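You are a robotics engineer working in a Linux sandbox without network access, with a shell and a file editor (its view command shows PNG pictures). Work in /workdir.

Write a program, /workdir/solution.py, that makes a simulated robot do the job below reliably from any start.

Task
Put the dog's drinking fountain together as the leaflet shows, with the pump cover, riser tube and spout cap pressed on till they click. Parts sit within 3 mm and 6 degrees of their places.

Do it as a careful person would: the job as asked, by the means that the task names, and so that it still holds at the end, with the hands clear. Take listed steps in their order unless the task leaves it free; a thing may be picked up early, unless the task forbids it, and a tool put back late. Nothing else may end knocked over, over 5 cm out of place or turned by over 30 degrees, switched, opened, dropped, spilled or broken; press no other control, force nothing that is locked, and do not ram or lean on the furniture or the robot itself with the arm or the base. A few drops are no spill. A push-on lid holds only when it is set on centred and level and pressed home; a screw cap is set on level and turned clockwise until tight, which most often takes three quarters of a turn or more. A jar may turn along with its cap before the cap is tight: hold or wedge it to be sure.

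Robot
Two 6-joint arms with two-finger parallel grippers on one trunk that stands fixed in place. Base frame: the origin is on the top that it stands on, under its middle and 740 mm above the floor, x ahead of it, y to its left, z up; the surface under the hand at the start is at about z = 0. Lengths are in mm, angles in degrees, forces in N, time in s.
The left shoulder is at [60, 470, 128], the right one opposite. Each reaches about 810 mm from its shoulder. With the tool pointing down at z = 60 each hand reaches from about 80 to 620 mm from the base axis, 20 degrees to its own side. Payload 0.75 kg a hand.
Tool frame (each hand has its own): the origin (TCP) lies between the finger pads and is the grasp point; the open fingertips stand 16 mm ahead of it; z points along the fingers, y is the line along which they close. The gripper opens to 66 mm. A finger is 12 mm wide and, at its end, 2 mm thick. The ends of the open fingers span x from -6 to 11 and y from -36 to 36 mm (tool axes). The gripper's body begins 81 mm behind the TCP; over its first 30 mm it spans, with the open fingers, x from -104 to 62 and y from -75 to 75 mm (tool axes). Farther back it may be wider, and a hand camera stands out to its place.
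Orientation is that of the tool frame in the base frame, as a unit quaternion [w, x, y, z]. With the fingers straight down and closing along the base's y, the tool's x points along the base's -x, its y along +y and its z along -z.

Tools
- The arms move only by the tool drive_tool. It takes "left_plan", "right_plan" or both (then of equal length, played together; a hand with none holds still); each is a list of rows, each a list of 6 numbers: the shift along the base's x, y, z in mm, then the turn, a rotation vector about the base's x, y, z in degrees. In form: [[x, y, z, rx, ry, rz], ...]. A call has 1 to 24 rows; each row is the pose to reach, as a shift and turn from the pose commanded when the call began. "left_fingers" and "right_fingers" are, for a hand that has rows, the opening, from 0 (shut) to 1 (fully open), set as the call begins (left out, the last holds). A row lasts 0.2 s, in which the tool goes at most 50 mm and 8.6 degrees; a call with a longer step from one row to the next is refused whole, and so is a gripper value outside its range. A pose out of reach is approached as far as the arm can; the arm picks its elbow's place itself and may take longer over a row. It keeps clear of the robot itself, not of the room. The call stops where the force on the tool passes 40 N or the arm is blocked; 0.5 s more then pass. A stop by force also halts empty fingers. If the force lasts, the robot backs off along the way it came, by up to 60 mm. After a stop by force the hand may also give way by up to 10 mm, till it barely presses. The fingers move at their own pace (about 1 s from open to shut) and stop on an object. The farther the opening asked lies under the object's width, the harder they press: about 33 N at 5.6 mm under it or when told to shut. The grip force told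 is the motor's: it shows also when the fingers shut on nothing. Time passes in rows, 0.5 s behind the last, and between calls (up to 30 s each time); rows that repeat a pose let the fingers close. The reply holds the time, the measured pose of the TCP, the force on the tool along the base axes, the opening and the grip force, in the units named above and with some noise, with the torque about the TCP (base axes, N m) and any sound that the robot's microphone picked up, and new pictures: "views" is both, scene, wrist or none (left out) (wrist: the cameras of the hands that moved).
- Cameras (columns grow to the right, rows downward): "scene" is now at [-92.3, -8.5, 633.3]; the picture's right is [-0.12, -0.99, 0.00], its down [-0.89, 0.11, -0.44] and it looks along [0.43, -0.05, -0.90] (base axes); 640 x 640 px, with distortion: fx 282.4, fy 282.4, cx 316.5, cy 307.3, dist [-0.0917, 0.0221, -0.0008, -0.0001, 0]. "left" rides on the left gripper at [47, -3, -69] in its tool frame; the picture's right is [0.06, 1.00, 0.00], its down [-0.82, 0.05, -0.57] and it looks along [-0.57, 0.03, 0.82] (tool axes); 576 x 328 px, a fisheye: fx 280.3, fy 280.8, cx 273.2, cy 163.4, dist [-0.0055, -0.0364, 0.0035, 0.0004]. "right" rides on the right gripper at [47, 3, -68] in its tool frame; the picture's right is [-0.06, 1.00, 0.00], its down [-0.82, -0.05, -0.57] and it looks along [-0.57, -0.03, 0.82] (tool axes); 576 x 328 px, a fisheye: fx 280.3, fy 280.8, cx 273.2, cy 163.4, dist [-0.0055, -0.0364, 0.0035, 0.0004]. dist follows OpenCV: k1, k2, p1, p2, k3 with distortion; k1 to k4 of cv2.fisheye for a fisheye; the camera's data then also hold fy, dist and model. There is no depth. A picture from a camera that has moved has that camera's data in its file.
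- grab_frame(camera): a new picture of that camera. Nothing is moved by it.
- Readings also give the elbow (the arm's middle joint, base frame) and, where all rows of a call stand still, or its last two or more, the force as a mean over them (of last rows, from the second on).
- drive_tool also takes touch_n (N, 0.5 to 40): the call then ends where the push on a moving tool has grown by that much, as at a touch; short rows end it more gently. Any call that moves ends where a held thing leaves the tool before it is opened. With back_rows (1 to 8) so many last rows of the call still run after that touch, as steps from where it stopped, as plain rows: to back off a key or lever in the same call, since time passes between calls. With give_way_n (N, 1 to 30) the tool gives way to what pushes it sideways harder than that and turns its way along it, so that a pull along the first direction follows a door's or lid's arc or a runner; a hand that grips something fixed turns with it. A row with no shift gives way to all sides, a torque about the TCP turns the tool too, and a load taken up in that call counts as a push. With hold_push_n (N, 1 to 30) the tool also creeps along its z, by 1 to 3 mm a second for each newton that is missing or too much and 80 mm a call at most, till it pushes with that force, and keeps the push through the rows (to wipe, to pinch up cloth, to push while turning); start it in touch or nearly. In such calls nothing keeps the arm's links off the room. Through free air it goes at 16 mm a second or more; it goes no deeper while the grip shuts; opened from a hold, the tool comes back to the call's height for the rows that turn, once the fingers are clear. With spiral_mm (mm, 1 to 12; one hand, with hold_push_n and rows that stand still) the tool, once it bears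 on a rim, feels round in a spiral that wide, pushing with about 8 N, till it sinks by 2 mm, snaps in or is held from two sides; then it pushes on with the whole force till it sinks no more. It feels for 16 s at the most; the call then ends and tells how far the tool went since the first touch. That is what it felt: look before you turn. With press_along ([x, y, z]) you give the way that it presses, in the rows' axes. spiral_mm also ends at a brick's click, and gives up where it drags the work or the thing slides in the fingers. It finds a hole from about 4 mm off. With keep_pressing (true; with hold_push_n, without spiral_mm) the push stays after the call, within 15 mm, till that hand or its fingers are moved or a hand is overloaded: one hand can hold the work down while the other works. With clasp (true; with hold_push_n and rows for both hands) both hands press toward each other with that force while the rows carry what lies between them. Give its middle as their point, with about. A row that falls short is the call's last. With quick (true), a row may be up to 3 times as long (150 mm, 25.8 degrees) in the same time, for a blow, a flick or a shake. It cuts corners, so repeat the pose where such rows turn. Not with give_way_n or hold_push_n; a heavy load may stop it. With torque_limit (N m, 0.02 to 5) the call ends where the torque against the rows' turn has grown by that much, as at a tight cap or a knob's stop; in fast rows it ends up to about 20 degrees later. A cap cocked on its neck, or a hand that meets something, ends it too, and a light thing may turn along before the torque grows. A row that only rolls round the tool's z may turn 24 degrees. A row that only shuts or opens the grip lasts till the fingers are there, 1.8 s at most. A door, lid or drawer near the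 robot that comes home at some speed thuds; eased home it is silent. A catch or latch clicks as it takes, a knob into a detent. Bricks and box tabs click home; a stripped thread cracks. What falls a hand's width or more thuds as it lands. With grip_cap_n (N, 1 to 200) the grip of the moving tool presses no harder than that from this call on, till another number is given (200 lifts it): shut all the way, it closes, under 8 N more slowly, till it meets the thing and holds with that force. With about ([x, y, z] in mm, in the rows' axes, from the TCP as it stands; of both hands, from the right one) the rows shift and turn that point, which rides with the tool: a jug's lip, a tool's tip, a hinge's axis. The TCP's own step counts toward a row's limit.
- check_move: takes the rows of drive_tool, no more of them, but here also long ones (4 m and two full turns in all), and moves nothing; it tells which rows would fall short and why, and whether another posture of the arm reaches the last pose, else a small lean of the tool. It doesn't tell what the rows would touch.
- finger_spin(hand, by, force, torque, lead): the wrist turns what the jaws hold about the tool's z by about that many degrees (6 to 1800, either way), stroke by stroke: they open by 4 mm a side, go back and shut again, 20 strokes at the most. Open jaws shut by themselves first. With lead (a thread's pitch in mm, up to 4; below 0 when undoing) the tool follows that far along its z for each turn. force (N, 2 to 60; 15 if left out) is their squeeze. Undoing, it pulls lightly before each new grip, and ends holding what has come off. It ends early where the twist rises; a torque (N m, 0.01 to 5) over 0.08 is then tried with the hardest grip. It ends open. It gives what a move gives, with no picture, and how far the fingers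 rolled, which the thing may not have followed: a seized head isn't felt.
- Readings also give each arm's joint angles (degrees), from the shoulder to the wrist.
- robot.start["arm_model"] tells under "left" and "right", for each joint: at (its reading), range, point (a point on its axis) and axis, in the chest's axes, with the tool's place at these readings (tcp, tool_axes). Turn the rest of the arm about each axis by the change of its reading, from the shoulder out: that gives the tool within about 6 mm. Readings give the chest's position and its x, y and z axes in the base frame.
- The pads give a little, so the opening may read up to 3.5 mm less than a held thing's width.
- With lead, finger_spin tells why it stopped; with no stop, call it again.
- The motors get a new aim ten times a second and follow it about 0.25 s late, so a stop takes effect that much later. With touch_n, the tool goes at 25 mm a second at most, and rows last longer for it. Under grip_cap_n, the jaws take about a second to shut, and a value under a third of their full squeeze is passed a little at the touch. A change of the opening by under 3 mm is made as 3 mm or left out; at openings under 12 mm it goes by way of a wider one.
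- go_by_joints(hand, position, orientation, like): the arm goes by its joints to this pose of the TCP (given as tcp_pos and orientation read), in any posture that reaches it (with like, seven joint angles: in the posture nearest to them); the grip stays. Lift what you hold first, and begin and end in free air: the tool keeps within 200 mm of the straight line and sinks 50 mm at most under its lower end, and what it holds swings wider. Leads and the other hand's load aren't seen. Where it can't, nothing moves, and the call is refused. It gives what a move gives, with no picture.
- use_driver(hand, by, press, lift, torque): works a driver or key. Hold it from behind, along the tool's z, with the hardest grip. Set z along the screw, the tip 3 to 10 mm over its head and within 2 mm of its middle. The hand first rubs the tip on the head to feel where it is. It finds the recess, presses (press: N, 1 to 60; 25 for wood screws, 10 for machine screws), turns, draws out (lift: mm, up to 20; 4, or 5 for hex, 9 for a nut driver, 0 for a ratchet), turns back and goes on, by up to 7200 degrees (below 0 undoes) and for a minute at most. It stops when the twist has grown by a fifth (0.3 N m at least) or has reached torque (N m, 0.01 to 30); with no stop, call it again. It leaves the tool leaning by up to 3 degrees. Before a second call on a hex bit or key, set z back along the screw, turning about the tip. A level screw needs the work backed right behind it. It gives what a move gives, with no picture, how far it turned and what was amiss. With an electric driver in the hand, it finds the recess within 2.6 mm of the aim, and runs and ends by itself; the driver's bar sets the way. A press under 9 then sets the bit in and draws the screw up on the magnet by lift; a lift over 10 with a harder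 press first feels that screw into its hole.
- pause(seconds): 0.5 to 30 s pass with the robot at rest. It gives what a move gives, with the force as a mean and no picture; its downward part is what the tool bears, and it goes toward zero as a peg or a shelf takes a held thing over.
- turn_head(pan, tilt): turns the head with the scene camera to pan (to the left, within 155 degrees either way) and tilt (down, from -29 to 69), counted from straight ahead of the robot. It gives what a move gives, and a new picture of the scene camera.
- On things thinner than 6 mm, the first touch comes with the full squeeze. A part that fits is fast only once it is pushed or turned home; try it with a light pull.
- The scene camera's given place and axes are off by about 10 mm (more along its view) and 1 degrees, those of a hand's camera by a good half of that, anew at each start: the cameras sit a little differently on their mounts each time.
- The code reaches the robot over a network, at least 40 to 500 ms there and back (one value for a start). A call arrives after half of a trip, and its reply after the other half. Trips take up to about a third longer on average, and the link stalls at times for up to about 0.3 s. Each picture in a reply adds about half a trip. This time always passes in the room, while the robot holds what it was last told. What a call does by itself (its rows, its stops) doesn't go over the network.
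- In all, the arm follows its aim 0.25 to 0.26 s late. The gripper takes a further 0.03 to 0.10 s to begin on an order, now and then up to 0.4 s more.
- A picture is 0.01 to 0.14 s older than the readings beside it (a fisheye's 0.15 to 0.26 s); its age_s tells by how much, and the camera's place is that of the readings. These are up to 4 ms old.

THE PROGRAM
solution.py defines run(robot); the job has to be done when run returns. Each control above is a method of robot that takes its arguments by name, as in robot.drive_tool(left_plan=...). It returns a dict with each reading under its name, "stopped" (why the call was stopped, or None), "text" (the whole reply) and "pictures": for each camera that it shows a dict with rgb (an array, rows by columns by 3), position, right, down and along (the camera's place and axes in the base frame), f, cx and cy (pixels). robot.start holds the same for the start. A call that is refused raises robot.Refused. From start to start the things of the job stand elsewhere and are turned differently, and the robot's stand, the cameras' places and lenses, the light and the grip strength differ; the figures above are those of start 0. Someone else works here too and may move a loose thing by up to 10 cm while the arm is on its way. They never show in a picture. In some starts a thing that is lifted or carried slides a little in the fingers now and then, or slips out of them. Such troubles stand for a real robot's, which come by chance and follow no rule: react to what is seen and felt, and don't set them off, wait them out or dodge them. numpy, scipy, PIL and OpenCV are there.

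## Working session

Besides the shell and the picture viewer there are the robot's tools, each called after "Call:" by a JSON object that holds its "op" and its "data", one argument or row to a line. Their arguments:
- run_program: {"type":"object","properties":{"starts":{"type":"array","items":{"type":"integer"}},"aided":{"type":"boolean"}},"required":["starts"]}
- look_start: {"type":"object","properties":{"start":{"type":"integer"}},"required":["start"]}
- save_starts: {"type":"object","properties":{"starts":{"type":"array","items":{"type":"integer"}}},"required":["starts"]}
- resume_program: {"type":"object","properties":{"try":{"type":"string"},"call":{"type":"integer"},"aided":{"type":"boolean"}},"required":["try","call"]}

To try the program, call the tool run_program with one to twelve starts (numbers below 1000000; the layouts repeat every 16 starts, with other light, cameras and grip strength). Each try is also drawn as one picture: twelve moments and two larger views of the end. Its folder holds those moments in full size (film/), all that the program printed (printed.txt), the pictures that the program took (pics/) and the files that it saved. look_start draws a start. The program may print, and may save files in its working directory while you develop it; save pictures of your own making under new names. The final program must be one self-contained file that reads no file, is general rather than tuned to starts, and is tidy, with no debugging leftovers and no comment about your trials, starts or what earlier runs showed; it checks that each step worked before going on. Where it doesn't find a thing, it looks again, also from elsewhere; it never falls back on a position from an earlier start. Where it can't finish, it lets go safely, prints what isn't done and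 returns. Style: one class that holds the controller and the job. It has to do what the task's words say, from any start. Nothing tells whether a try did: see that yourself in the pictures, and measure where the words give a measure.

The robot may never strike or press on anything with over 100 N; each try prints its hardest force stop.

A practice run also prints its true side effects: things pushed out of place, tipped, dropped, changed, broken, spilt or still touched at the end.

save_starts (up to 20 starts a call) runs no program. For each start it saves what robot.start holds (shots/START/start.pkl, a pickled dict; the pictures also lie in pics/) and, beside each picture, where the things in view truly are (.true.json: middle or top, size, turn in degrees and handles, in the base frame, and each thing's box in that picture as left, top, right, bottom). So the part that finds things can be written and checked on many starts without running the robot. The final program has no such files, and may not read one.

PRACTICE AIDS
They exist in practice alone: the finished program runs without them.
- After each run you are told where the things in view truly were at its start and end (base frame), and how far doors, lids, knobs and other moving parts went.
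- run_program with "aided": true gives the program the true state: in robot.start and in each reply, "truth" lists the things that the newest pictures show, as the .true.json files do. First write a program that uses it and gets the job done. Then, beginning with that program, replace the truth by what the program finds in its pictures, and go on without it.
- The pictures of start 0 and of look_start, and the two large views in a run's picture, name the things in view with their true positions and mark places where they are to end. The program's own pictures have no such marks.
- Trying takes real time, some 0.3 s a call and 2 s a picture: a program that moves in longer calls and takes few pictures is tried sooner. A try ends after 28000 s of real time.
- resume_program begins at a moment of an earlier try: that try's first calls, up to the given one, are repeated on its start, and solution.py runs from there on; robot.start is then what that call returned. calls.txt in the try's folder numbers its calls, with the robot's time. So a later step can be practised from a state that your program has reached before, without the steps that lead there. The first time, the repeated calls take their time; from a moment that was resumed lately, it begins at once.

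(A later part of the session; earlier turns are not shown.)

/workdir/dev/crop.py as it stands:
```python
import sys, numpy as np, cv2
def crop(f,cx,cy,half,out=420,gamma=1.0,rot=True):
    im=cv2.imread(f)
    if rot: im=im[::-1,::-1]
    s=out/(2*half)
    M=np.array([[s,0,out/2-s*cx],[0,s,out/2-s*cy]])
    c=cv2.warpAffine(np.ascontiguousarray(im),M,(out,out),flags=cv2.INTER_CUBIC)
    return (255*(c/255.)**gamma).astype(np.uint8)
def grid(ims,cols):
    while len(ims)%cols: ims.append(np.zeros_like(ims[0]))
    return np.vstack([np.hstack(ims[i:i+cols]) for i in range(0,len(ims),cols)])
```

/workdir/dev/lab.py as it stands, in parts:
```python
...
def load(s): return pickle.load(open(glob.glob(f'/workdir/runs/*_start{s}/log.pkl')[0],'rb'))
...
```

```bash
cd /workdir && cat src/z_dev.py; for f in st replay fake sh moves t6 t9; do echo "#### $f"; cat dev/$f.py; done
```

```text
# ======================================================================= development only
import pickle, traceback, time as _time, os as _os
np.set_printoptions(suppress=True, precision=1, linewidth=220)
_LOG = open("mylog.txt", "a")
_CALLS, _STEPS, _PAIRS, _RESUME = [], [], [], None
_PARTS = {p.name: p for p in (BASIN, PUMP, IMPELLER, COVER, FOAM, RISER, TRAY, FILTER, LID, CAP)}
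_TRUE = dict(zip(_PARTS, ('fountain basin', 'fountain pump', 'pump impeller', 'pump cover', 'foam sleeve', 'riser tube', 'filter tray', 'carbon filter', 'steel lid', 'spout cap')))
_NOW, _WALL = {}, []


class _P(pickle.Pickler):
    def persistent_id(s, o): return o.name if isinstance(o, SimpleNamespace) and hasattr(o, "profile") else None


class _U(pickle.Unpickler):
    def persistent_load(s, n): return _PARTS[n]


def _say(*a):
    print(f"[{len(_CALLS)}]", *[round(float(x), 2) if isinstance(x, (float, np.floating)) else x for x in a], file=_LOG, flush=True)


class _Recorder:
    def __init__(s, robot):
        s._r, s.start, s.Refused = robot, robot.start, robot.Refused

    def __getattr__(s, name):
        def call(**kw):
            t0 = _time.time(); r = getattr(s._r, name)(**kw); _WALL.append(_time.time() - t0)
            _CALLS.append((name, kw, r))
            odd = {k: str(v)[:110] for k, v in r.items() if not k.startswith(("left_", "right_", "chest", "head ", "left joints", "right joints", "stops so")) and k not in ("text", "time_s", "truth", "pictures") and v}
            if odd: _say("  !!", name, odd)
            for n in {t["name"] for t in r.get("truth") or []}:
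                _NOW[n] = [np.r_[t["centre"][:2], t["foot_top_z"][0], t["tilt"]] for t in r["truth"] if t["name"] == n]
            return r
        return call


def _truth(job, part, near):
    """Truth and estimate, both from the basin's axis."""
    if _TRUE[part.name] not in _NOW or "fountain basin" not in _NOW: return np.full(4, np.nan)
    mine = near - job.find_all(BASIN)[0].position
    return min((t - np.r_[_NOW["fountain basin"][0][:2], 0, 0] for t in _NOW[_TRUE[part.name]]), key=lambda t: np.linalg.norm(t[:3] - mine))


def _note(self, tag, *a):
    if tag == "state":
        n = len(_CALLS) + (_RESUME[1] if _RESUME else 0)
        _P(open(f"state_{n}.pkl", "wb")).dump({k: v for k, v in self.__dict__.items() if k != "robot"}); _say("state", n); return
    if tag == "step":
        _STEPS.append((len(_CALLS), *a)); load = self.load[a[0]]
        if load:
            mid = compose(compose(self.tool(a[0]), load.pose), upright(UP * load.part.height / 2))[0]; mid[2] = self.load_place(a[0])[2]
            _PAIRS.append(_truth(self, load.part, mid)[:3] - (mid - self.find_all(BASIN)[0].position))
        return
    if tag == "begin": _PAIRS.clear(); return
    if tag in ("aimed", "down", "rests"):
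        hand, step = a; seat = self.seat_of(step); t = _truth(self, step.part, self.load_place(hand)); t[:3] -= seat - self.find_all(BASIN)[0].position
        a = (self.load_place(hand) - seat, "true", t, "Fz", self.readings[hand + "_force"][2]) + (("true-est", np.mean(_PAIRS, 0)) if tag == "aimed" and _PAIRS else ())
    if tag == "placed":
        t = _truth(self, a[0].part, a[0].position); t[:3] -= a[0].expected - self.find_all(BASIN)[0].position
        a = (a[0].part.name, a[0].position - a[0].expected, "true", t)
    if tag == "observe":
        _STEPS.append((len(_CALLS), "observe", a[0].part.name, a[0].seated, a[1] and (a[1].fit.support, a[1].fit.share, a[1].position - a[0].position, a[1].fit.colour)))
        if a[1] is None or np.linalg.norm(a[1].position - a[0].position) < 3.5: return
        a = (a[0].part.name, a[1].fit.support, a[1].position - a[0].position)
    if tag == "load" and a[1] < 6 and not a[2]: return
    if tag == "load": a = ("sup", a[0].support, "chi", a[1], "SLID" if a[2] else "", a[3][0], np.degrees(a[3][1][:2, 2]))
    if tag == "plan": a = (a[0], a[1].hand, "tilt", a[1].tilt, "yaws", round(a[1].pick_yaw), round(a[1].put_yaw), "cost", a[1].cost, f"relay {a[1].target}" if a[1].relay else "")
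    if tag == "press": a += tuple(self.readings[h + "_force"] for h in HANDS if not self.parked[h])
    _say(tag, *a)


FountainJob.note = _note


def run(robot):
    rec = _Recorder(robot); t0 = _time.process_time()
    if _RESUME:
        job = FountainJob.__new__(FountainJob); job.__dict__.update(_U(open(f"/workdir/runs/{_RESUME[0]}/state_{_RESUME[1]}.pkl", "rb")).load()); job.robot = rec
    else:
        job = FountainJob(rec)
    try:
        job.run()
    except Exception:
        traceback.print_exc(file=_LOG); print(traceback.format_exc()[-300:])
    _say("cpu", _time.process_time() - t0, "time", job.readings["time_s"])
    pickle.dump((dict(robot.start), _CALLS), open("log.pkl", "wb")); pickle.dump(_STEPS, open("steps.pkl", "wb")); pickle.dump(_WALL, open("wall.pkl", "wb"))
#### st
"""Helpers: load a run's log and states with the current solution's code."""
import sys, os, pickle, glob, numpy as np
os.chdir('/tmp'); sys.path.insert(0, '/workdir'); sys.path.insert(0, '/workdir/dev')
import solution as S
from solution import *
def log(run): return pickle.load(open(f'/workdir/runs/{run}/log.pkl', 'rb'))
def state(run, n):
    job = FountainJob.__new__(FountainJob); job.__dict__.update(S._U(open(f'/workdir/runs/{run}/state_{n}.pkl', 'rb')).load()); job.note = lambda *a: None
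    return job
def states(run): return sorted(int(f.split('_')[-1][:-4]) for f in glob.glob(f'/workdir/runs/{run}/state_*.pkl'))
def at(job, L, n):
    job.readings = dict(L[0])
    for c in L[1][:n]: job.readings.update(c[2])
    return L[1][n - 1][2]
def true(L, n, name):
    for c in L[1][:n][::-1]:
        t = [np.r_[t['centre'][:2], t['foot_top_z'][0], t['tilt'], t['yaw']] for t in c[2].get('truth') or [] if name in t['name']]
        if t: return t
#### replay
"""Replay a run with its own solution.py; dump every picture with the map of that moment."""
import sys, os, pickle, importlib.util, numpy as np
run = sys.argv[1]; os.makedirs(f'/tmp/rp/{run}', exist_ok=True); os.chdir(f'/tmp/rp/{run}')
spec = importlib.util.spec_from_file_location('sol', f'/workdir/runs/{run}/solution.py'); S = importlib.util.module_from_spec(spec); spec.loader.exec_module(S)
start, calls = pickle.load(open(f'/workdir/runs/{run}/log.pkl', 'rb'))
class R:
    class Refused(Exception): pass
    def __init__(s): s.start, s.n = start, 0
    def __getattr__(s, name):
        def call(**kw):
            s.n += 1; return calls[s.n - 1][2]
        return call
robot, out = R(), []
old = S.FountainJob.shot
def shot(self, camera, reply):
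    s = old(self, camera, reply); load = self.load.get(camera)
    out.append(dict(n=robot.n, camera=camera, lens=s.lens, opening=s.opening, mount=self.mount.get(camera), eye=self.eye(s),
                    things=[(t.part.name, t.position.copy(), t.seated, getattr(t, 'rotation', np.eye(3))) for t in self.things], load=load and (load.part.name, load.pose, load.gripped),
                    truth=dict(S._NOW), leaflet=self.leaflet))
    return s
S.FountainJob.shot = shot
S.run(robot)
pickle.dump(out, open(f'/workdir/runs/{run}/shots.pkl', 'wb')); print(run, len(out), robot.n, len(calls))
#### fake
"""Smoke test: play a resume state against a kinematic stand-in with still pictures."""
import sys,os,pickle,numpy as np
os.chdir('/tmp'); sys.path.insert(0,'/workdir'); import solution as S
from scipy.spatial.transform import Rotation
st,C=pickle.load(open('/workdir/runs/012_start8/log.pkl','rb'))
class R:
    class Refused(Exception): pass
    def __init__(s,n):
        s.start=st; s.r=dict(st)
        for c in C[:n]: s.r.update(c[2])
        s.pics={}
        for c in C[:n+12]: s.pics.update(c[2].get('pictures') or {})
    def drive_tool(s,views=None,**k):
        for h in S.HANDS:
            if h+'_plan' in k:
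                row=np.array(k[h+'_plan'][-1]); w,x,y,z=s.r[h+'_orientation']
                s.r[h+'_tcp_pos']=list(s.r[h+'_tcp_pos']+row[:3]); x,y,z,w=(Rotation.from_rotvec(row[3:],degrees=True)*Rotation.from_quat([x,y,z,w])).as_quat(); s.r[h+'_orientation']=[w,x,y,z]
                if h+'_fingers' in k: s.r[h+'_opening']=66*k[h+'_fingers']
                s.r[h+'_force']=[0,0,8]
        return dict(s.r,stopped=None,pictures=s.pics,heard=None)
    def turn_head(s,**k): return dict(s.r,pictures=s.pics)
S._RESUME=('012_start8',30); S.FountainJob.observe=lambda *a:True; S.FountainJob.measure_load=lambda *a:True
S.run(R(30))
#### sh
"""Dumped shots with the current vision code."""
import sys, pickle; sys.path.insert(0, '/workdir/dev')
import numpy as np
np.set_printoptions(suppress=True, precision=2, linewidth=200)
from crop import grid
for f in ('a_kit', 'b_kin', 'c_vision'): exec(open(f'/workdir/src/{f}.py').read())
PARTS = {p.name: p for p in (BASIN, PUMP, IMPELLER, COVER, FOAM, RISER, TRAY, FILTER, LID, CAP)}
def shots(run):
    for d in pickle.load(open(f'/workdir/runs/{run}/shots.pkl', 'rb')):
        s = SimpleNamespace(**d); s.rgb = s.lens['rgb']; s.run = run; yield s
def prep(s):
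    s.tone = tone_of(s.rgb); s.open = open_view(s.lens, s.rgb.shape, s.mount, s.opening); s.colours = colours_of(s.rgb, s.open); s.filled = tone_of(fill_vanes(s.rgb, s.colours['red'])); return s
def screens_of(s, skip=None, load=True):
    out = [(PARTS[t[0]], relative(s.eye, (t[1], t[3]))) for t in s.things if t is not skip]
    if s.load and load: out.append((PARTS[s.load[0]], relative(s.mount, s.load[1])))
    return out
def overlay(s, items, scale=2, box=None, label='', g=.6):
    im = cv2.resize((255 * (s.rgb[..., ::-1] / 255.) ** g).astype(np.uint8), None, fx=scale, fy=scale, interpolation=cv2.INTER_CUBIC)
    for pts, col in items:
        for u in project(s.lens, pts): cv2.circle(im, (int((u[0] + .5) * scale * 8 - 4), int((u[1] + .5) * scale * 8 - 4)), 7, col, -1, cv2.LINE_AA, 3)
    if box is not None:
        (u, v), r = box; im = cv2.getRectSubPix(im, (int(2 * r * scale), int(2 * r * scale)), (float(u * scale), float(v * scale)))
    im = np.ascontiguousarray(im[::-1, ::-1]) if s.camera != 'scene' else im
    cv2.putText(im, f'{s.run[-7:]} {s.n} {label}', (3, 12), 0, .42, (0, 255, 255)); return im
def tile(ims, cols, out='/tmp/m.png'):
    h, w = max(i.shape[0] for i in ims), max(i.shape[1] for i in ims); M = np.zeros((h * -(-len(ims) // cols), w * cols, 3), np.uint8)
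    for k, i in enumerate(ims): M[h * (k // cols):h * (k // cols) + i.shape[0], w * (k % cols):w * (k % cols) + i.shape[1]] = i
    cv2.imwrite(out, M)
TRUE = dict(zip(PARTS, ('fountain basin', 'fountain pump', 'pump impeller', 'pump cover', 'foam sleeve', 'riser tube', 'filter tray', 'carbon filter', 'steel lid', 'spout cap')))
RUNS = ['012_start8', '013_start3', '013_start13', '013_start0', '013_start6']
def sight(s, part, pose, screens, reach=5.0, doubt=0.7):
    pose = search_outline(s, part, relative(s.eye, pose), screens, reach)
    spread = np.diag([reach ** 2] * 3 + [doubt ** 2] * 2)
    spread[:3, :3] -= np.outer(s.eye[1][2], s.eye[1][2]) * max(reach ** 2 - (3 * doubt) ** 2, 0)
    return fit_outline(s, part, pose, screens, np.linalg.inv(spread), (8, 6, 5, 4, 3, 2.5, 2, 2) if doubt > 2 else (4, 3, 2.5, 2, 2))
#### moves
"""When did things truly move, by the truth lists of an aided run."""
import pickle, sys, numpy as np
np.set_printoptions(suppress=True, precision=1, linewidth=220)
def moves(run, names=None, lo=0, hi=10**6, thr=2.5):
    start, calls = pickle.load(open(f"/workdir/runs/{run}/log.pkl", "rb"))
    last = {}
    for i, r in enumerate([start] + [c[2] for c in calls]):
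        for n in {t["name"] for t in r.get("truth") or []}:
            now = [np.r_[t["centre"][:2], t["foot_top_z"][0], t["tilt"], t["yaw"]] for t in r["truth"] if t["name"] == n]
            for p in now:
                if n in last and (names is None or any(k in n for k in names)) and lo <= i <= hi:
                    q = min(last[n][1], key=lambda q: np.linalg.norm(q[:3] - p[:3]))
                    if np.linalg.norm(q[:3] - p[:3]) > thr or abs((p[4] - q[4] + 180) % 360 - 180) > 3: print(i, f"(last seen {last[n][0]})", r.get("time_s"), n, q, "->", p)
            if len(now) >= len(last.get(n, (0, []))[1]): last[n] = (i, now)
if __name__ == "__main__":
    moves(sys.argv[1], sys.argv[2].split(",") if len(sys.argv) > 2 else None, *map(int, sys.argv[3:5]))
#### t6
from lab import *
exec(open('/workdir/src/d_map.py').read())
def build(s):
    L=load(s); job=FountainJob(SimpleNamespace(start=L[0][1])); S=[]
    for t,r in L:
        job.readings.update(r); S+=[job.shot(c,r) for c in r.get('pictures',{}) if not (c=='scene' and t=='start')]
    job.build_map(S); return job,S,L
if __name__=='__main__':
  for s in map(int,sys.argv[1:]):
    t0=time.time(); job,S,L=build(s); T,leaf=truth_of(L); out=''
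    for k,p in T:
        c=job.find_all(k); t=min(c,key=lambda t:np.linalg.norm(t.position-p)) if c else None
        out+=f" {k.name[-5:]}:"+(f"{np.linalg.norm(t.position-p):.1f}/{sum(x.thing is t for x in job.sightings)}" if t else 'MISSING')
    l=leaf[0]; f=np.array([*l['centre'][:2],0])+spin(2,l['yaw']+90)@[-96,0,0]
    print(s,out,'leaf',(job.leaflet[0]-f)[:2].round(),round(np.degrees(np.arctan2(job.leaflet[1][1,0],job.leaflet[1][0,0]))-l['yaw']-90),round(time.time()-t0),flush=True)
#### t9
from lab import *
exec(open('/workdir/src/d_map.py').read()+open('/workdir/src/e_motion.py').read())
for s in map(int,sys.argv[1:]):
    L=load(s); job=FountainJob(SimpleNamespace(start=L[0][1])); T,leaf=truth_of(L); job.things=[new_thing(k,p) for k,p in T]; l=leaf[0]
    job.leaflet=(np.array([*l['centre'][:2],0])+spin(2,l['yaw']+90)@[-96,0,0],spin(2,l['yaw']+90)); B=job.find_all(BASIN)[0].position; out=f'{s}: '; t0=time.time(); n=0
    for st in STEPS:
        th=[t for t in job.find_all(st.part) if not t.seated][0]; seat=B+[0,0,st.seat]
        if st.part is FILTER: seat=seat+spin(2,s*40+180*n)[:,0]*55; n+=1
        out+=' | '+st.part.name[-4:]
        for _ in range(3):
            try: p=job.plan(th,st,seat)
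            except RuntimeError: out+=' NONE'; break
            a=grip_pose(st.part,th.position,p.pick_yaw,p.tilt); b=grip_pose(st.part,p.target,p.put_yaw,p.tilt); job.forget(th)
            g,c=job.route(p.hand,raised(a,30),raised(b,30 if p.relay else st.depth+12),st.part.width,SimpleNamespace(part=st.part,pose=relative(a,upright(th.position))))
            out+=f" {p.hand[0].upper()}{p.tilt:.0f}"+(f"(c{p.cost:.0f})" if p.cost>7 else '')+(f"[g{g:.0f}]" if g<20 else '')+('*' if len(c)>2 else '')
            th=new_thing(st.part,p.target,not p.relay); job.things.append(th)
            if not p.relay: break
    print(out,round(time.time()-t0),flush=True)
```

```bash
cd /workdir && cat dev/lab.py; python3 - <<'E'
import pickle, numpy as np, json, glob
s=pickle.load(open('shots/0/start.pkl','rb'))
print(s.keys()); print({k:(v if k!='rgb' else v.shape) for k,v in s['pictures']['left'].items()}); print({k:(v if k!='rgb' else v.shape) for k,v in s['pictures']['scene'].items()})
print(glob.glob('shots/0/**',recursive=True))
st,C=pickle.load(open('runs/013_start3/log.pkl','rb'))
print(C[20][2].keys()); print(C[20][2]['text'])
for c in C:
    if c[0]=='turn_head': print(c[1], {k:v for k,v in c[2]['pictures']['scene'].items() if k!='rgb'}); print(json.dumps(c[2]['truth'])[:3500]); break
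print(len(C), C[-1][2]['time_s'])
E
cat runs/013_start3/mylog.txt | cut -c1-200
```

```text
import sys,glob,pickle,json,time; sys.path.insert(0,'/workdir/dev')
import numpy as np
np.set_printoptions(suppress=True,precision=2,linewidth=200)
from crop import grid
for f in ('a_kit','b_kin','c_vision'): exec(open(f'/workdir/src/{f}.py').read())
KN={'fountain basin':BASIN,'fountain pump':PUMP,'pump impeller':IMPELLER,'pump cover':COVER,'foam sleeve':FOAM,'riser tube':RISER,'filter tray':TRAY,'carbon filter':FILTER,'steel lid':LID,'spout cap':CAP}
def q2R(q): return Rotation.from_quat([q[1],q[2],q[3],q[0]]).as_matrix()
def load(s): return pickle.load(open(glob.glob(f'/workdir/runs/*_start{s}/log.pkl')[0],'rb'))
def truth_of(L):
    T={}
    for t,r in L:
        for x in r.get('truth') or []: T[(x['name'],round(x['centre'][0]),round(x['centre'][1]))]=x
    return [(KN[n],np.array([x['centre'][0],x['centre'][1],0.])) for (n,_,_),x in T.items() if n in KN],[x for x in T.values() if x['name']=='leaflet']
def given(d):
    U,_,V=np.linalg.svd(np.c_[d['right'],d['down'],d['along']]); return np.array(d['position'],float),U@V
def dots(im,uv,col,s=1,off=(0,0),r=8):
    for u in uv: cv2.circle(im,(int(round((u[0]-off[0]+.5)*s*8-4)),int(round((u[1]-off[1]+.5)*s*8-4))),r,col,-1,cv2.LINE_AA,3)
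def bgr(rgb,g=.7): return (255*(rgb[...,::-1]/255.)**g).astype(np.uint8)
def plot(series,title='',size=(260,220),line=True):
    w,h=size; im=np.full((h,w,3),255,np.uint8); X=np.concatenate([s[0] for s in series]); Y=np.concatenate([s[1] for s in series])
    f=lambda x,y:np.c_[8+(np.array(x)-X.min())/(np.ptp(X)+1e-9)*(w-16),h-8-(np.array(y)-Y.min())/(np.ptp(Y)+1e-9)*(h-36)]
    cv2.polylines(im,[f([X.min(),X.max()],[0,0]).clip(-5,999).astype(int)],False,(200,200,200))
    for (x,y),c in zip(series,((200,0,0),(0,0,220),(0,150,0),(0,0,0))):
        if line: cv2.polylines(im,[f(x,y).round().astype(int)],False,c,1,cv2.LINE_AA)
        dots(im,f(x,y),c,r=10)
    cv2.putText(im,f'{title} y {Y.min():.2f}..{Y.max():.2f}',(3,11),0,.38,(0,0,0)); cv2.putText(im,f'x {X.min():.2f}..{X.max():.2f}',(3,24),0,.38,(0,0,0)); cv2.rectangle(im,(0,0),(w-1,h-1),(0,0,0)); return im
def jac(h,q):
    p,R=tool_pose(h,q); return np.array([np.r_[(tool_pose(h,q+1e-3*e)[0]-p)/1000,np.radians(turn_between(R,tool_pose(h,q+1e-3*e)[1]))]/np.radians(1e-3) for e in np.eye(6)]).T
dict_keys(['stopped', 'text', 'time_s', 'left_tcp_pos', 'left_orientation', 'left_force', 'left_moment', 'left_opening', 'left_grip_force', 'left_joint angles', 'left_elbow', 'right_tcp_pos', 'right_orientation', 'right_force', 'right_moment', 'right_opening', 'right_grip_force', 'right_joint angles', 'right_elbow', 'chest position', 'chest axes', 'head pan, tilt', 'pictures', 'arm_model'])
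{'position': array([269.4, 152.8, 314.3]), 'right': array([-0.0558,  0.9984,  0.0128]), 'down': array([0.8215, 0.0386, 0.5688]), 'along': array([ 0.5674,  0.0423, -0.8223]), 'f': 280.3, 'cx': 273.2, 'cy': 163.4, 'fy': 280.8, 'dist': array([-0.0055, -0.0364,  0.0035,  0.0004]), 'model': 'fisheye', 'age_s': 0.211, 'rgb': (328, 576, 3)}
{'position': array([-92.3,  -8.5, 633.3]), 'right': array([-0.1248, -0.9922,  0.    ]), 'down': array([-0.8933,  0.1123, -0.4352]), 'along': array([ 0.4318, -0.0543, -0.9003]), 'f': 282.4, 'cx': 316.5, 'cy': 307.3, 'fy': 282.4, 'dist': array([-0.0917,  0.0221, -0.0008, -0.0001,  0.    ]), 'model': 'radial', 'age_s': 0.042, 'rgb': (640, 640, 3)}
['shots/0/', 'shots/0/start.pkl', 'shots/0/pics', 'shots/0/pics/000_scene.png', 'shots/0/pics/000_left.json', 'shots/0/pics/000_left.png', 'shots/0/pics/000_scene.json', 'shots/0/pics/000_scene.true.json', 'shots/0/pics/000_right.true.json', 'shots/0/pics/000_right.png', 'shots/0/pics/000_left.true.json', 'shots/0/pics/000_right.json']
dict_keys(['stopped', 'text', 'time_s', 'left_tcp_pos', 'left_orientation', 'left_force', 'left_moment', 'left_opening', 'left_grip_force', 'left_joint angles', 'left_elbow', 'right_tcp_pos', 'right_orientation', 'right_force', 'right_moment', 'right_opening', 'right_grip_force', 'right_joint angles', 'right_elbow', "right joints allow a turn about the tool's z of", 'chest position', 'chest axes', 'head pan, tilt', 'truth', 'pictures'])
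time_s: 37.1
left_tcp_pos: [248.0, 469.3, 218.9]
left_orientation: [0.0, 0.0, 1.0, 0.0]
left_force: [2.6, 0.1, 0.9]
left_moment: [0.02, -0.01, -0.01]
left_opening: 65.9
left_grip_force: 0.0
left_joint angles: [0.2, -32.7, 0.0, 121.6, 0.0, 91.2, 0.1]
left_elbow: [-51.9, 470.0, 413.0]
right_tcp_pos: [139.9, -251.7, 224.1]
right_orientation: [0.006, -0.641, 0.768, -0.005]
right_force: [2.9, 6.8, 3.5]
right_moment: [-0.19, 0.0, 0.03]
right_opening: 65.9
right_grip_force: 0.0
right_joint angles: [70.7, -24.1, 0.0, 114.6, -0.8, 89.4, -9.0]
right_elbow: [37.1, -535.1, 425.9]
right joints allow a turn about the tool's z of: [180.0, -160.0]
chest position: [-0.1, -0.2, 128.0]
chest axes: [[1.0, 0.0, 0.0], [0.0, 1.0, 0.0], [0.0, 0.0, 1.0]]
head pan, tilt: [-7.1, 61.7]
{'pan': 0.0, 'tilt': 57.0} {'position': array([-8.190e+01,  1.000e-01,  6.424e+02]), 'right': array([ 6.e-04, -1.e+00,  0.e+00]), 'down': array([-8.394e-01, -5.000e-04, -5.435e-01]), 'along': array([ 5.435e-01,  3.000e-04, -8.394e-01]), 'f': 324.8, 'cx': 316.5, 'cy': 307.3, 'fy': 324.8, 'dist': array([-0.0917,  0.0221, -0.0008, -0.0001,  0.    ]), 'model': 'radial', 'age_s': 0.036}
[{"name": "fountain basin", "centre": [349.0, -33.0, 52.0], "size": [212.0, 212.0, 104.0], "yaw": -90.0, "tilt": 0, "foot_top_z": [0.0, 104.0]}, {"name": "fountain pump", "centre": [153.0, 89.0, 22.0], "size": [40.0, 40.0, 44.0], "yaw": -132.0, "tilt": 0, "foot_top_z": [0.0, 44.0]}, {"name": "pump impeller", "centre": [158.0, 157.0, 16.0], "size": [24.0, 24.0, 32.0], "yaw": 10.0, "tilt": 0, "foot_top_z": [0.0, 32.0]}, {"name": "foam sleeve", "centre": [435.0, 137.0, 15.0], "size": [58.0, 58.0, 30.0], "yaw": -78.0, "tilt": 0, "foot_top_z": [0.0, 30.0]}, {"name": "filter tray", "centre": [469.0, 381.0, 12.0], "size": [194.0, 194.0, 24.0], "yaw":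 -167.0, "tilt": 0, "foot_top_z": [0.0, 24.0]}, {"name": "carbon filter", "centre": [175.0, -183.0, 9.0], "size": [52.0, 52.0, 18.0], "yaw": 94.0, "tilt": 0, "foot_top_z": [0.0, 18.0]}, {"name": "carbon filter", "centre": [505.0, -131.0, 9.0], "size": [52.0, 52.0, 18.0], "yaw": 102.0, "tilt": 0, "foot_top_z": [0.0, 18.0]}, {"name": "steel lid", "centre": [273.0, -439.0, 10.0], "size": [212.0, 212.0, 20.0], "yaw": -42.0, "tilt": 0, "foot_top_z": [0.0, 20.0]}, {"name": "pump cover", "centre": [154.0, 257.0, 16.0], "size": [40.0, 40.0, 32.0], "yaw": -20.0, "tilt": 0, "foot_top_z": [0.0, 32.0]}, {"name": "riser tube", "centre": [319.0, -194.0, 37.0], "size": [18.0, 18.0, 74.0], "yaw": -124.0, "tilt": 0, "foot_top_z": [0.0, 74.0]}, {"name": "spout cap", "centre": [268.0, 172.0, 13.0], "size": [38.0, 38.0, 26.0], "yaw": 68.0, "tilt": 0, "foot_top_z": [0.0, 26.0]}]
515 665.6
[29] state 29
[29] plan pump right tilt 5.0 yaws 81 56 cost 1.07 
[42] grip [-1.9  0.4 -1.9] 38.7
[55] aimed [-1.   0.3  8.4] true [0.  0.  8.3 0. ] Fz 2.7 true-est [ 1.1 -0.7 -0.3]
[58] down [-1.   0.7  0.6] true [0.  0.  0.3 0. ] Fz 7.5
[59] rests [-0.9  0.6  0.6] true [0.  0.  0.3 0. ] Fz 3.3
[62] placed pump [-0.8  0.4  0.4] true [ 0.  -0.   0.3  0. ]
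[62] state 62
[62] plan impeller left tilt 0.0 yaws -72 -89 cost 4.02 relay [152. -16.   0.]
[69] observe impeller 0.62 [ 0.8 -2.2 -3.1]
[78] grip [-0.6  0.9 -2.4] 22.4
[91] plan impeller right tilt 0.0 yaws 79 56 cost 0.0 
[110] grip [-0.3 -0.6 -0.2] 22.6
[116] load lost 0.38
[122] aimed [-1.  -0.8 17.8] true [ 0.  -1.  17.3  0. ] Fz 1.2 true-est [ 0.7 -0.1 -0.3]
[130] down [-0.7  0.3  1.4] true [0.  0.  1.3 0. ] Fz 11.7
[131] rests [-0.4  0.7  1.6] true [0.  0.  1.3 0. ] Fz 2.8
[134] observe impeller 0.52 [-1.9 -2.3 -4.7]
[134] placed impeller [-2.6 -2.9 -0.1] true [-0.  -0.   0.3  0. ]
[134] state 134
[134] plan pump cover left tilt 10.0 yaws -66 -60 cost 1.67 
[150] grip [-0.2 -0.6  0.8] 38.6
[162] aimed [-0.1  0.1  6.6] true [ 1.  -1.   6.3  1. ] Fz 0.7 true-est [ 1.2 -0.8 -0.4]
[169] down [-0.3 -0.7  1.5] true [ 1.  -2.   1.3  0. ] Fz 8.3
[170] press 8.0 [ 0.   0.3 -0.1] [ 0. -0.  0.] [4.7, -6.5, 13.1]
[171] press 12.0 [-0.1  0.8  0. ] [-0.1  0.1 -0. ] [4.7, -9.5, 18.0]
[172]   !! drive_tool {'heard': 'snap'}
[172] press 16.0 [-0.2  0.8 -0.9] [0.1 0.1 0.2] [-3.3, 4.5, 17.4]
[173] rests [-0.6 -0.1  0.4] true [ 0.  -1.   0.3  0. ] Fz 2.5
[176] placed pump cover [-0.5 -0.1  1.2] true [ 1.  -1.   0.3  0. ]
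[176] state 176
[176] plan foam sleeve left tilt 10.0 yaws -72 -60 cost 3.28 
[189] grip [-0.6  0.3 -1.4] 55.7
[191] load sup 0.82 chi 6.41  [ 0.8 -0.   1.1] [-0.6  0. ]
[205] aimed [-0.3  0.7 49.8] true [ 0.  0. 49.  0.] Fz -2.5 true-est [ 0.7 -1.1 -1. ]
[217] down [-0.3 -0.3  0.7] true [ 1. -2.  1.  0.] Fz 3.2
[218] rests [-0.8  0.3 -0.4] true [ 0. -1.  0.  0.] Fz -1.3
[221] placed foam sleeve [-0.4 -0.3  0. ] true [ 0. -1.  0.  0.]
[221] state 221
[221] plan riser tube right tilt 0.0 yaws 67 56 cost 0.08 
[241] grip [ 0.   0.4 -0.1] 16.8
[253] aimed [ 0.2  0.3 16.5] true [ 1.  1. 15.  0.] Fz 2.8 true-est [ 1.   0.4 -1. ]
[261] down [ 0.3 -0.2  2.1] true [1. 0. 1. 2.] Fz 7.7
[262] press 8.0 [-0.   0.2 -0.1] [ 0.3 -0.1 -0. ] [-1.6, -3.8, 7.7]
[263] press 12.0 [-0.7 -0.5 -0.4] [ 0.1  0.2 -0. ] [-5.0, -8.3, 12.4]
[264]   !! drive_tool {'heard': 'snap'}
[264] press 16.0 [-0.6 -0.6 -1.5] [-0.1  0.1 -0.1] [-3.2, -4.6, 18.6]
[265] rests [ 0.  -1.   0.9] true [ 1. -1.  0.  0.] Fz -0.8
[268] observe riser tube 0.94 [-0.7 -1.7  3.4]
[268] placed riser tube [-0.2 -1.   0.4] true [-0. -1. -0.  0.]
[268] state 268
[268] plan filter tray left tilt 15.0 yaws -13 -60 cost 2.5 
[283] grip [-0.3  0.9 -0.2] 31.0
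[296] aimed [-0.1 -0.5 66.4] true [ 1. -2. 66.  0.] Fz 5.2 true-est [ 0.8 -1.3 -1.4]
[314] down [-0.3  0.6  0.6] true [ 1. -1.  0.  0.] Fz -2.5
[315] rests [-0.1  0.4  0.6] true [ 1. -1.  0.  0.] Fz 3.2
[318] placed filter tray [-0.3  0.7  0.3] true [ 1. -1. -0.  0.]
[318] pockets 144.75 398.81 1.63
[318] state 318
[318] plan carbon filter right tilt 0.0 yaws 78 142 cost 2.15 
[337] grip [-0.5  0.8 -0.6] 50.1
[349] aimed [-0.4 -0.4 11.4] true [ 1.2 -0.4 10.   0. ] Fz 2.6 true-est [ 1.4  0.  -1.3]
[356] down [ 0.5 -0.2  2.5] true [ 1.2 -0.4  1.   0. ] Fz 8.2
[357] rests [ 0.5 -0.2  2.6] true [ 1.2 -0.4  1.   0. ] Fz -0.9
[360] placed carbon filter [-1.3 -1.5  0.5] true [ 0.3 -1.4 -0.   0. ]
[360] state 360
[360] plan carbon filter right tilt 5.0 yaws -33 -30 cost 7.87 
[375] grip [-0.4  0.7 -0.7] 50.6
[389] aimed [-0.  -0.9  7.9] true [0.4 0.  7.  0. ] Fz 4.3 true-est [ 0.7  0.9 -0.6]
[394] down [1.  0.3 2.3] true [1.4 1.  2.  0. ] Fz 14.7
[395] rests [1.  0.3 2.6] true [1.4 1.  2.  1. ] Fz 1.0
[398] placed carbon filter [-0.3 -2.1  0.5] true [ 0.4 -0.9 -0.   0. ]
[398] state 398
[398] plan steel lid right tilt 0.0 yaws 8 116 cost 0.75 
[412] grip [-0.7 -0.3 -1. ] 41.1
[425] aimed [ 0.2 -0.4 40.3] true [ 0.   1.  37.7  1. ] Fz 4.7 true-est [ 0.4  1.7 -3. ]
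[437] down [-0.2  0.   1. ] true [ 0.   1.  -0.3  0. ] Fz 9.7
[438] rests [-0.2 -0.   1.1] true [ 0.   1.  -0.3  0. ] Fz -1.6
[441] placed steel lid [-0.2 -0.2  1.2] true [-0.   1.  -0.3  0. ]
[441] state 441
[441] plan spout cap left tilt 0.0 yaws -25 -82 cost 4.18 relay [136. -64.   0.]
[456] grip [-1.2 -1.4 -0.7] 36.8
[472] plan spout cap right tilt 0.0 yaws 79 56 cost 0.0 
[489] grip [-3.  -0.5  1.2] 36.6
[501] aimed [-0.1  0.  13.4] true [ 0.  0. 13.  0.] Fz 4.1 true-est [ 0.4 -0.1 -0.7]
[507] down [0.2 0.2 1.8] true [1. 0. 1. 0.] Fz 8.6
[508] press 8.0 [-0.  -0.1 -0.1] [ 0.  0. -0.] [-1.0, -1.5, 6.5]
[509]   !! drive_tool {'heard': 'snap'}
[509] press 12.0 [-0.  -0.3 -1.5] [-0.2  0.1 -0. ] [-6.6, -8.9, 9.9]
[510] rests [ 0.  -0.4  1.2] true [1. 0. 1. 0.] Fz -7.3
[513] placed spout cap [-0.4 -0.6  0.7] true [ 1.  0. -0.  0.]
[515] cpu 30.88 time 665.6
```

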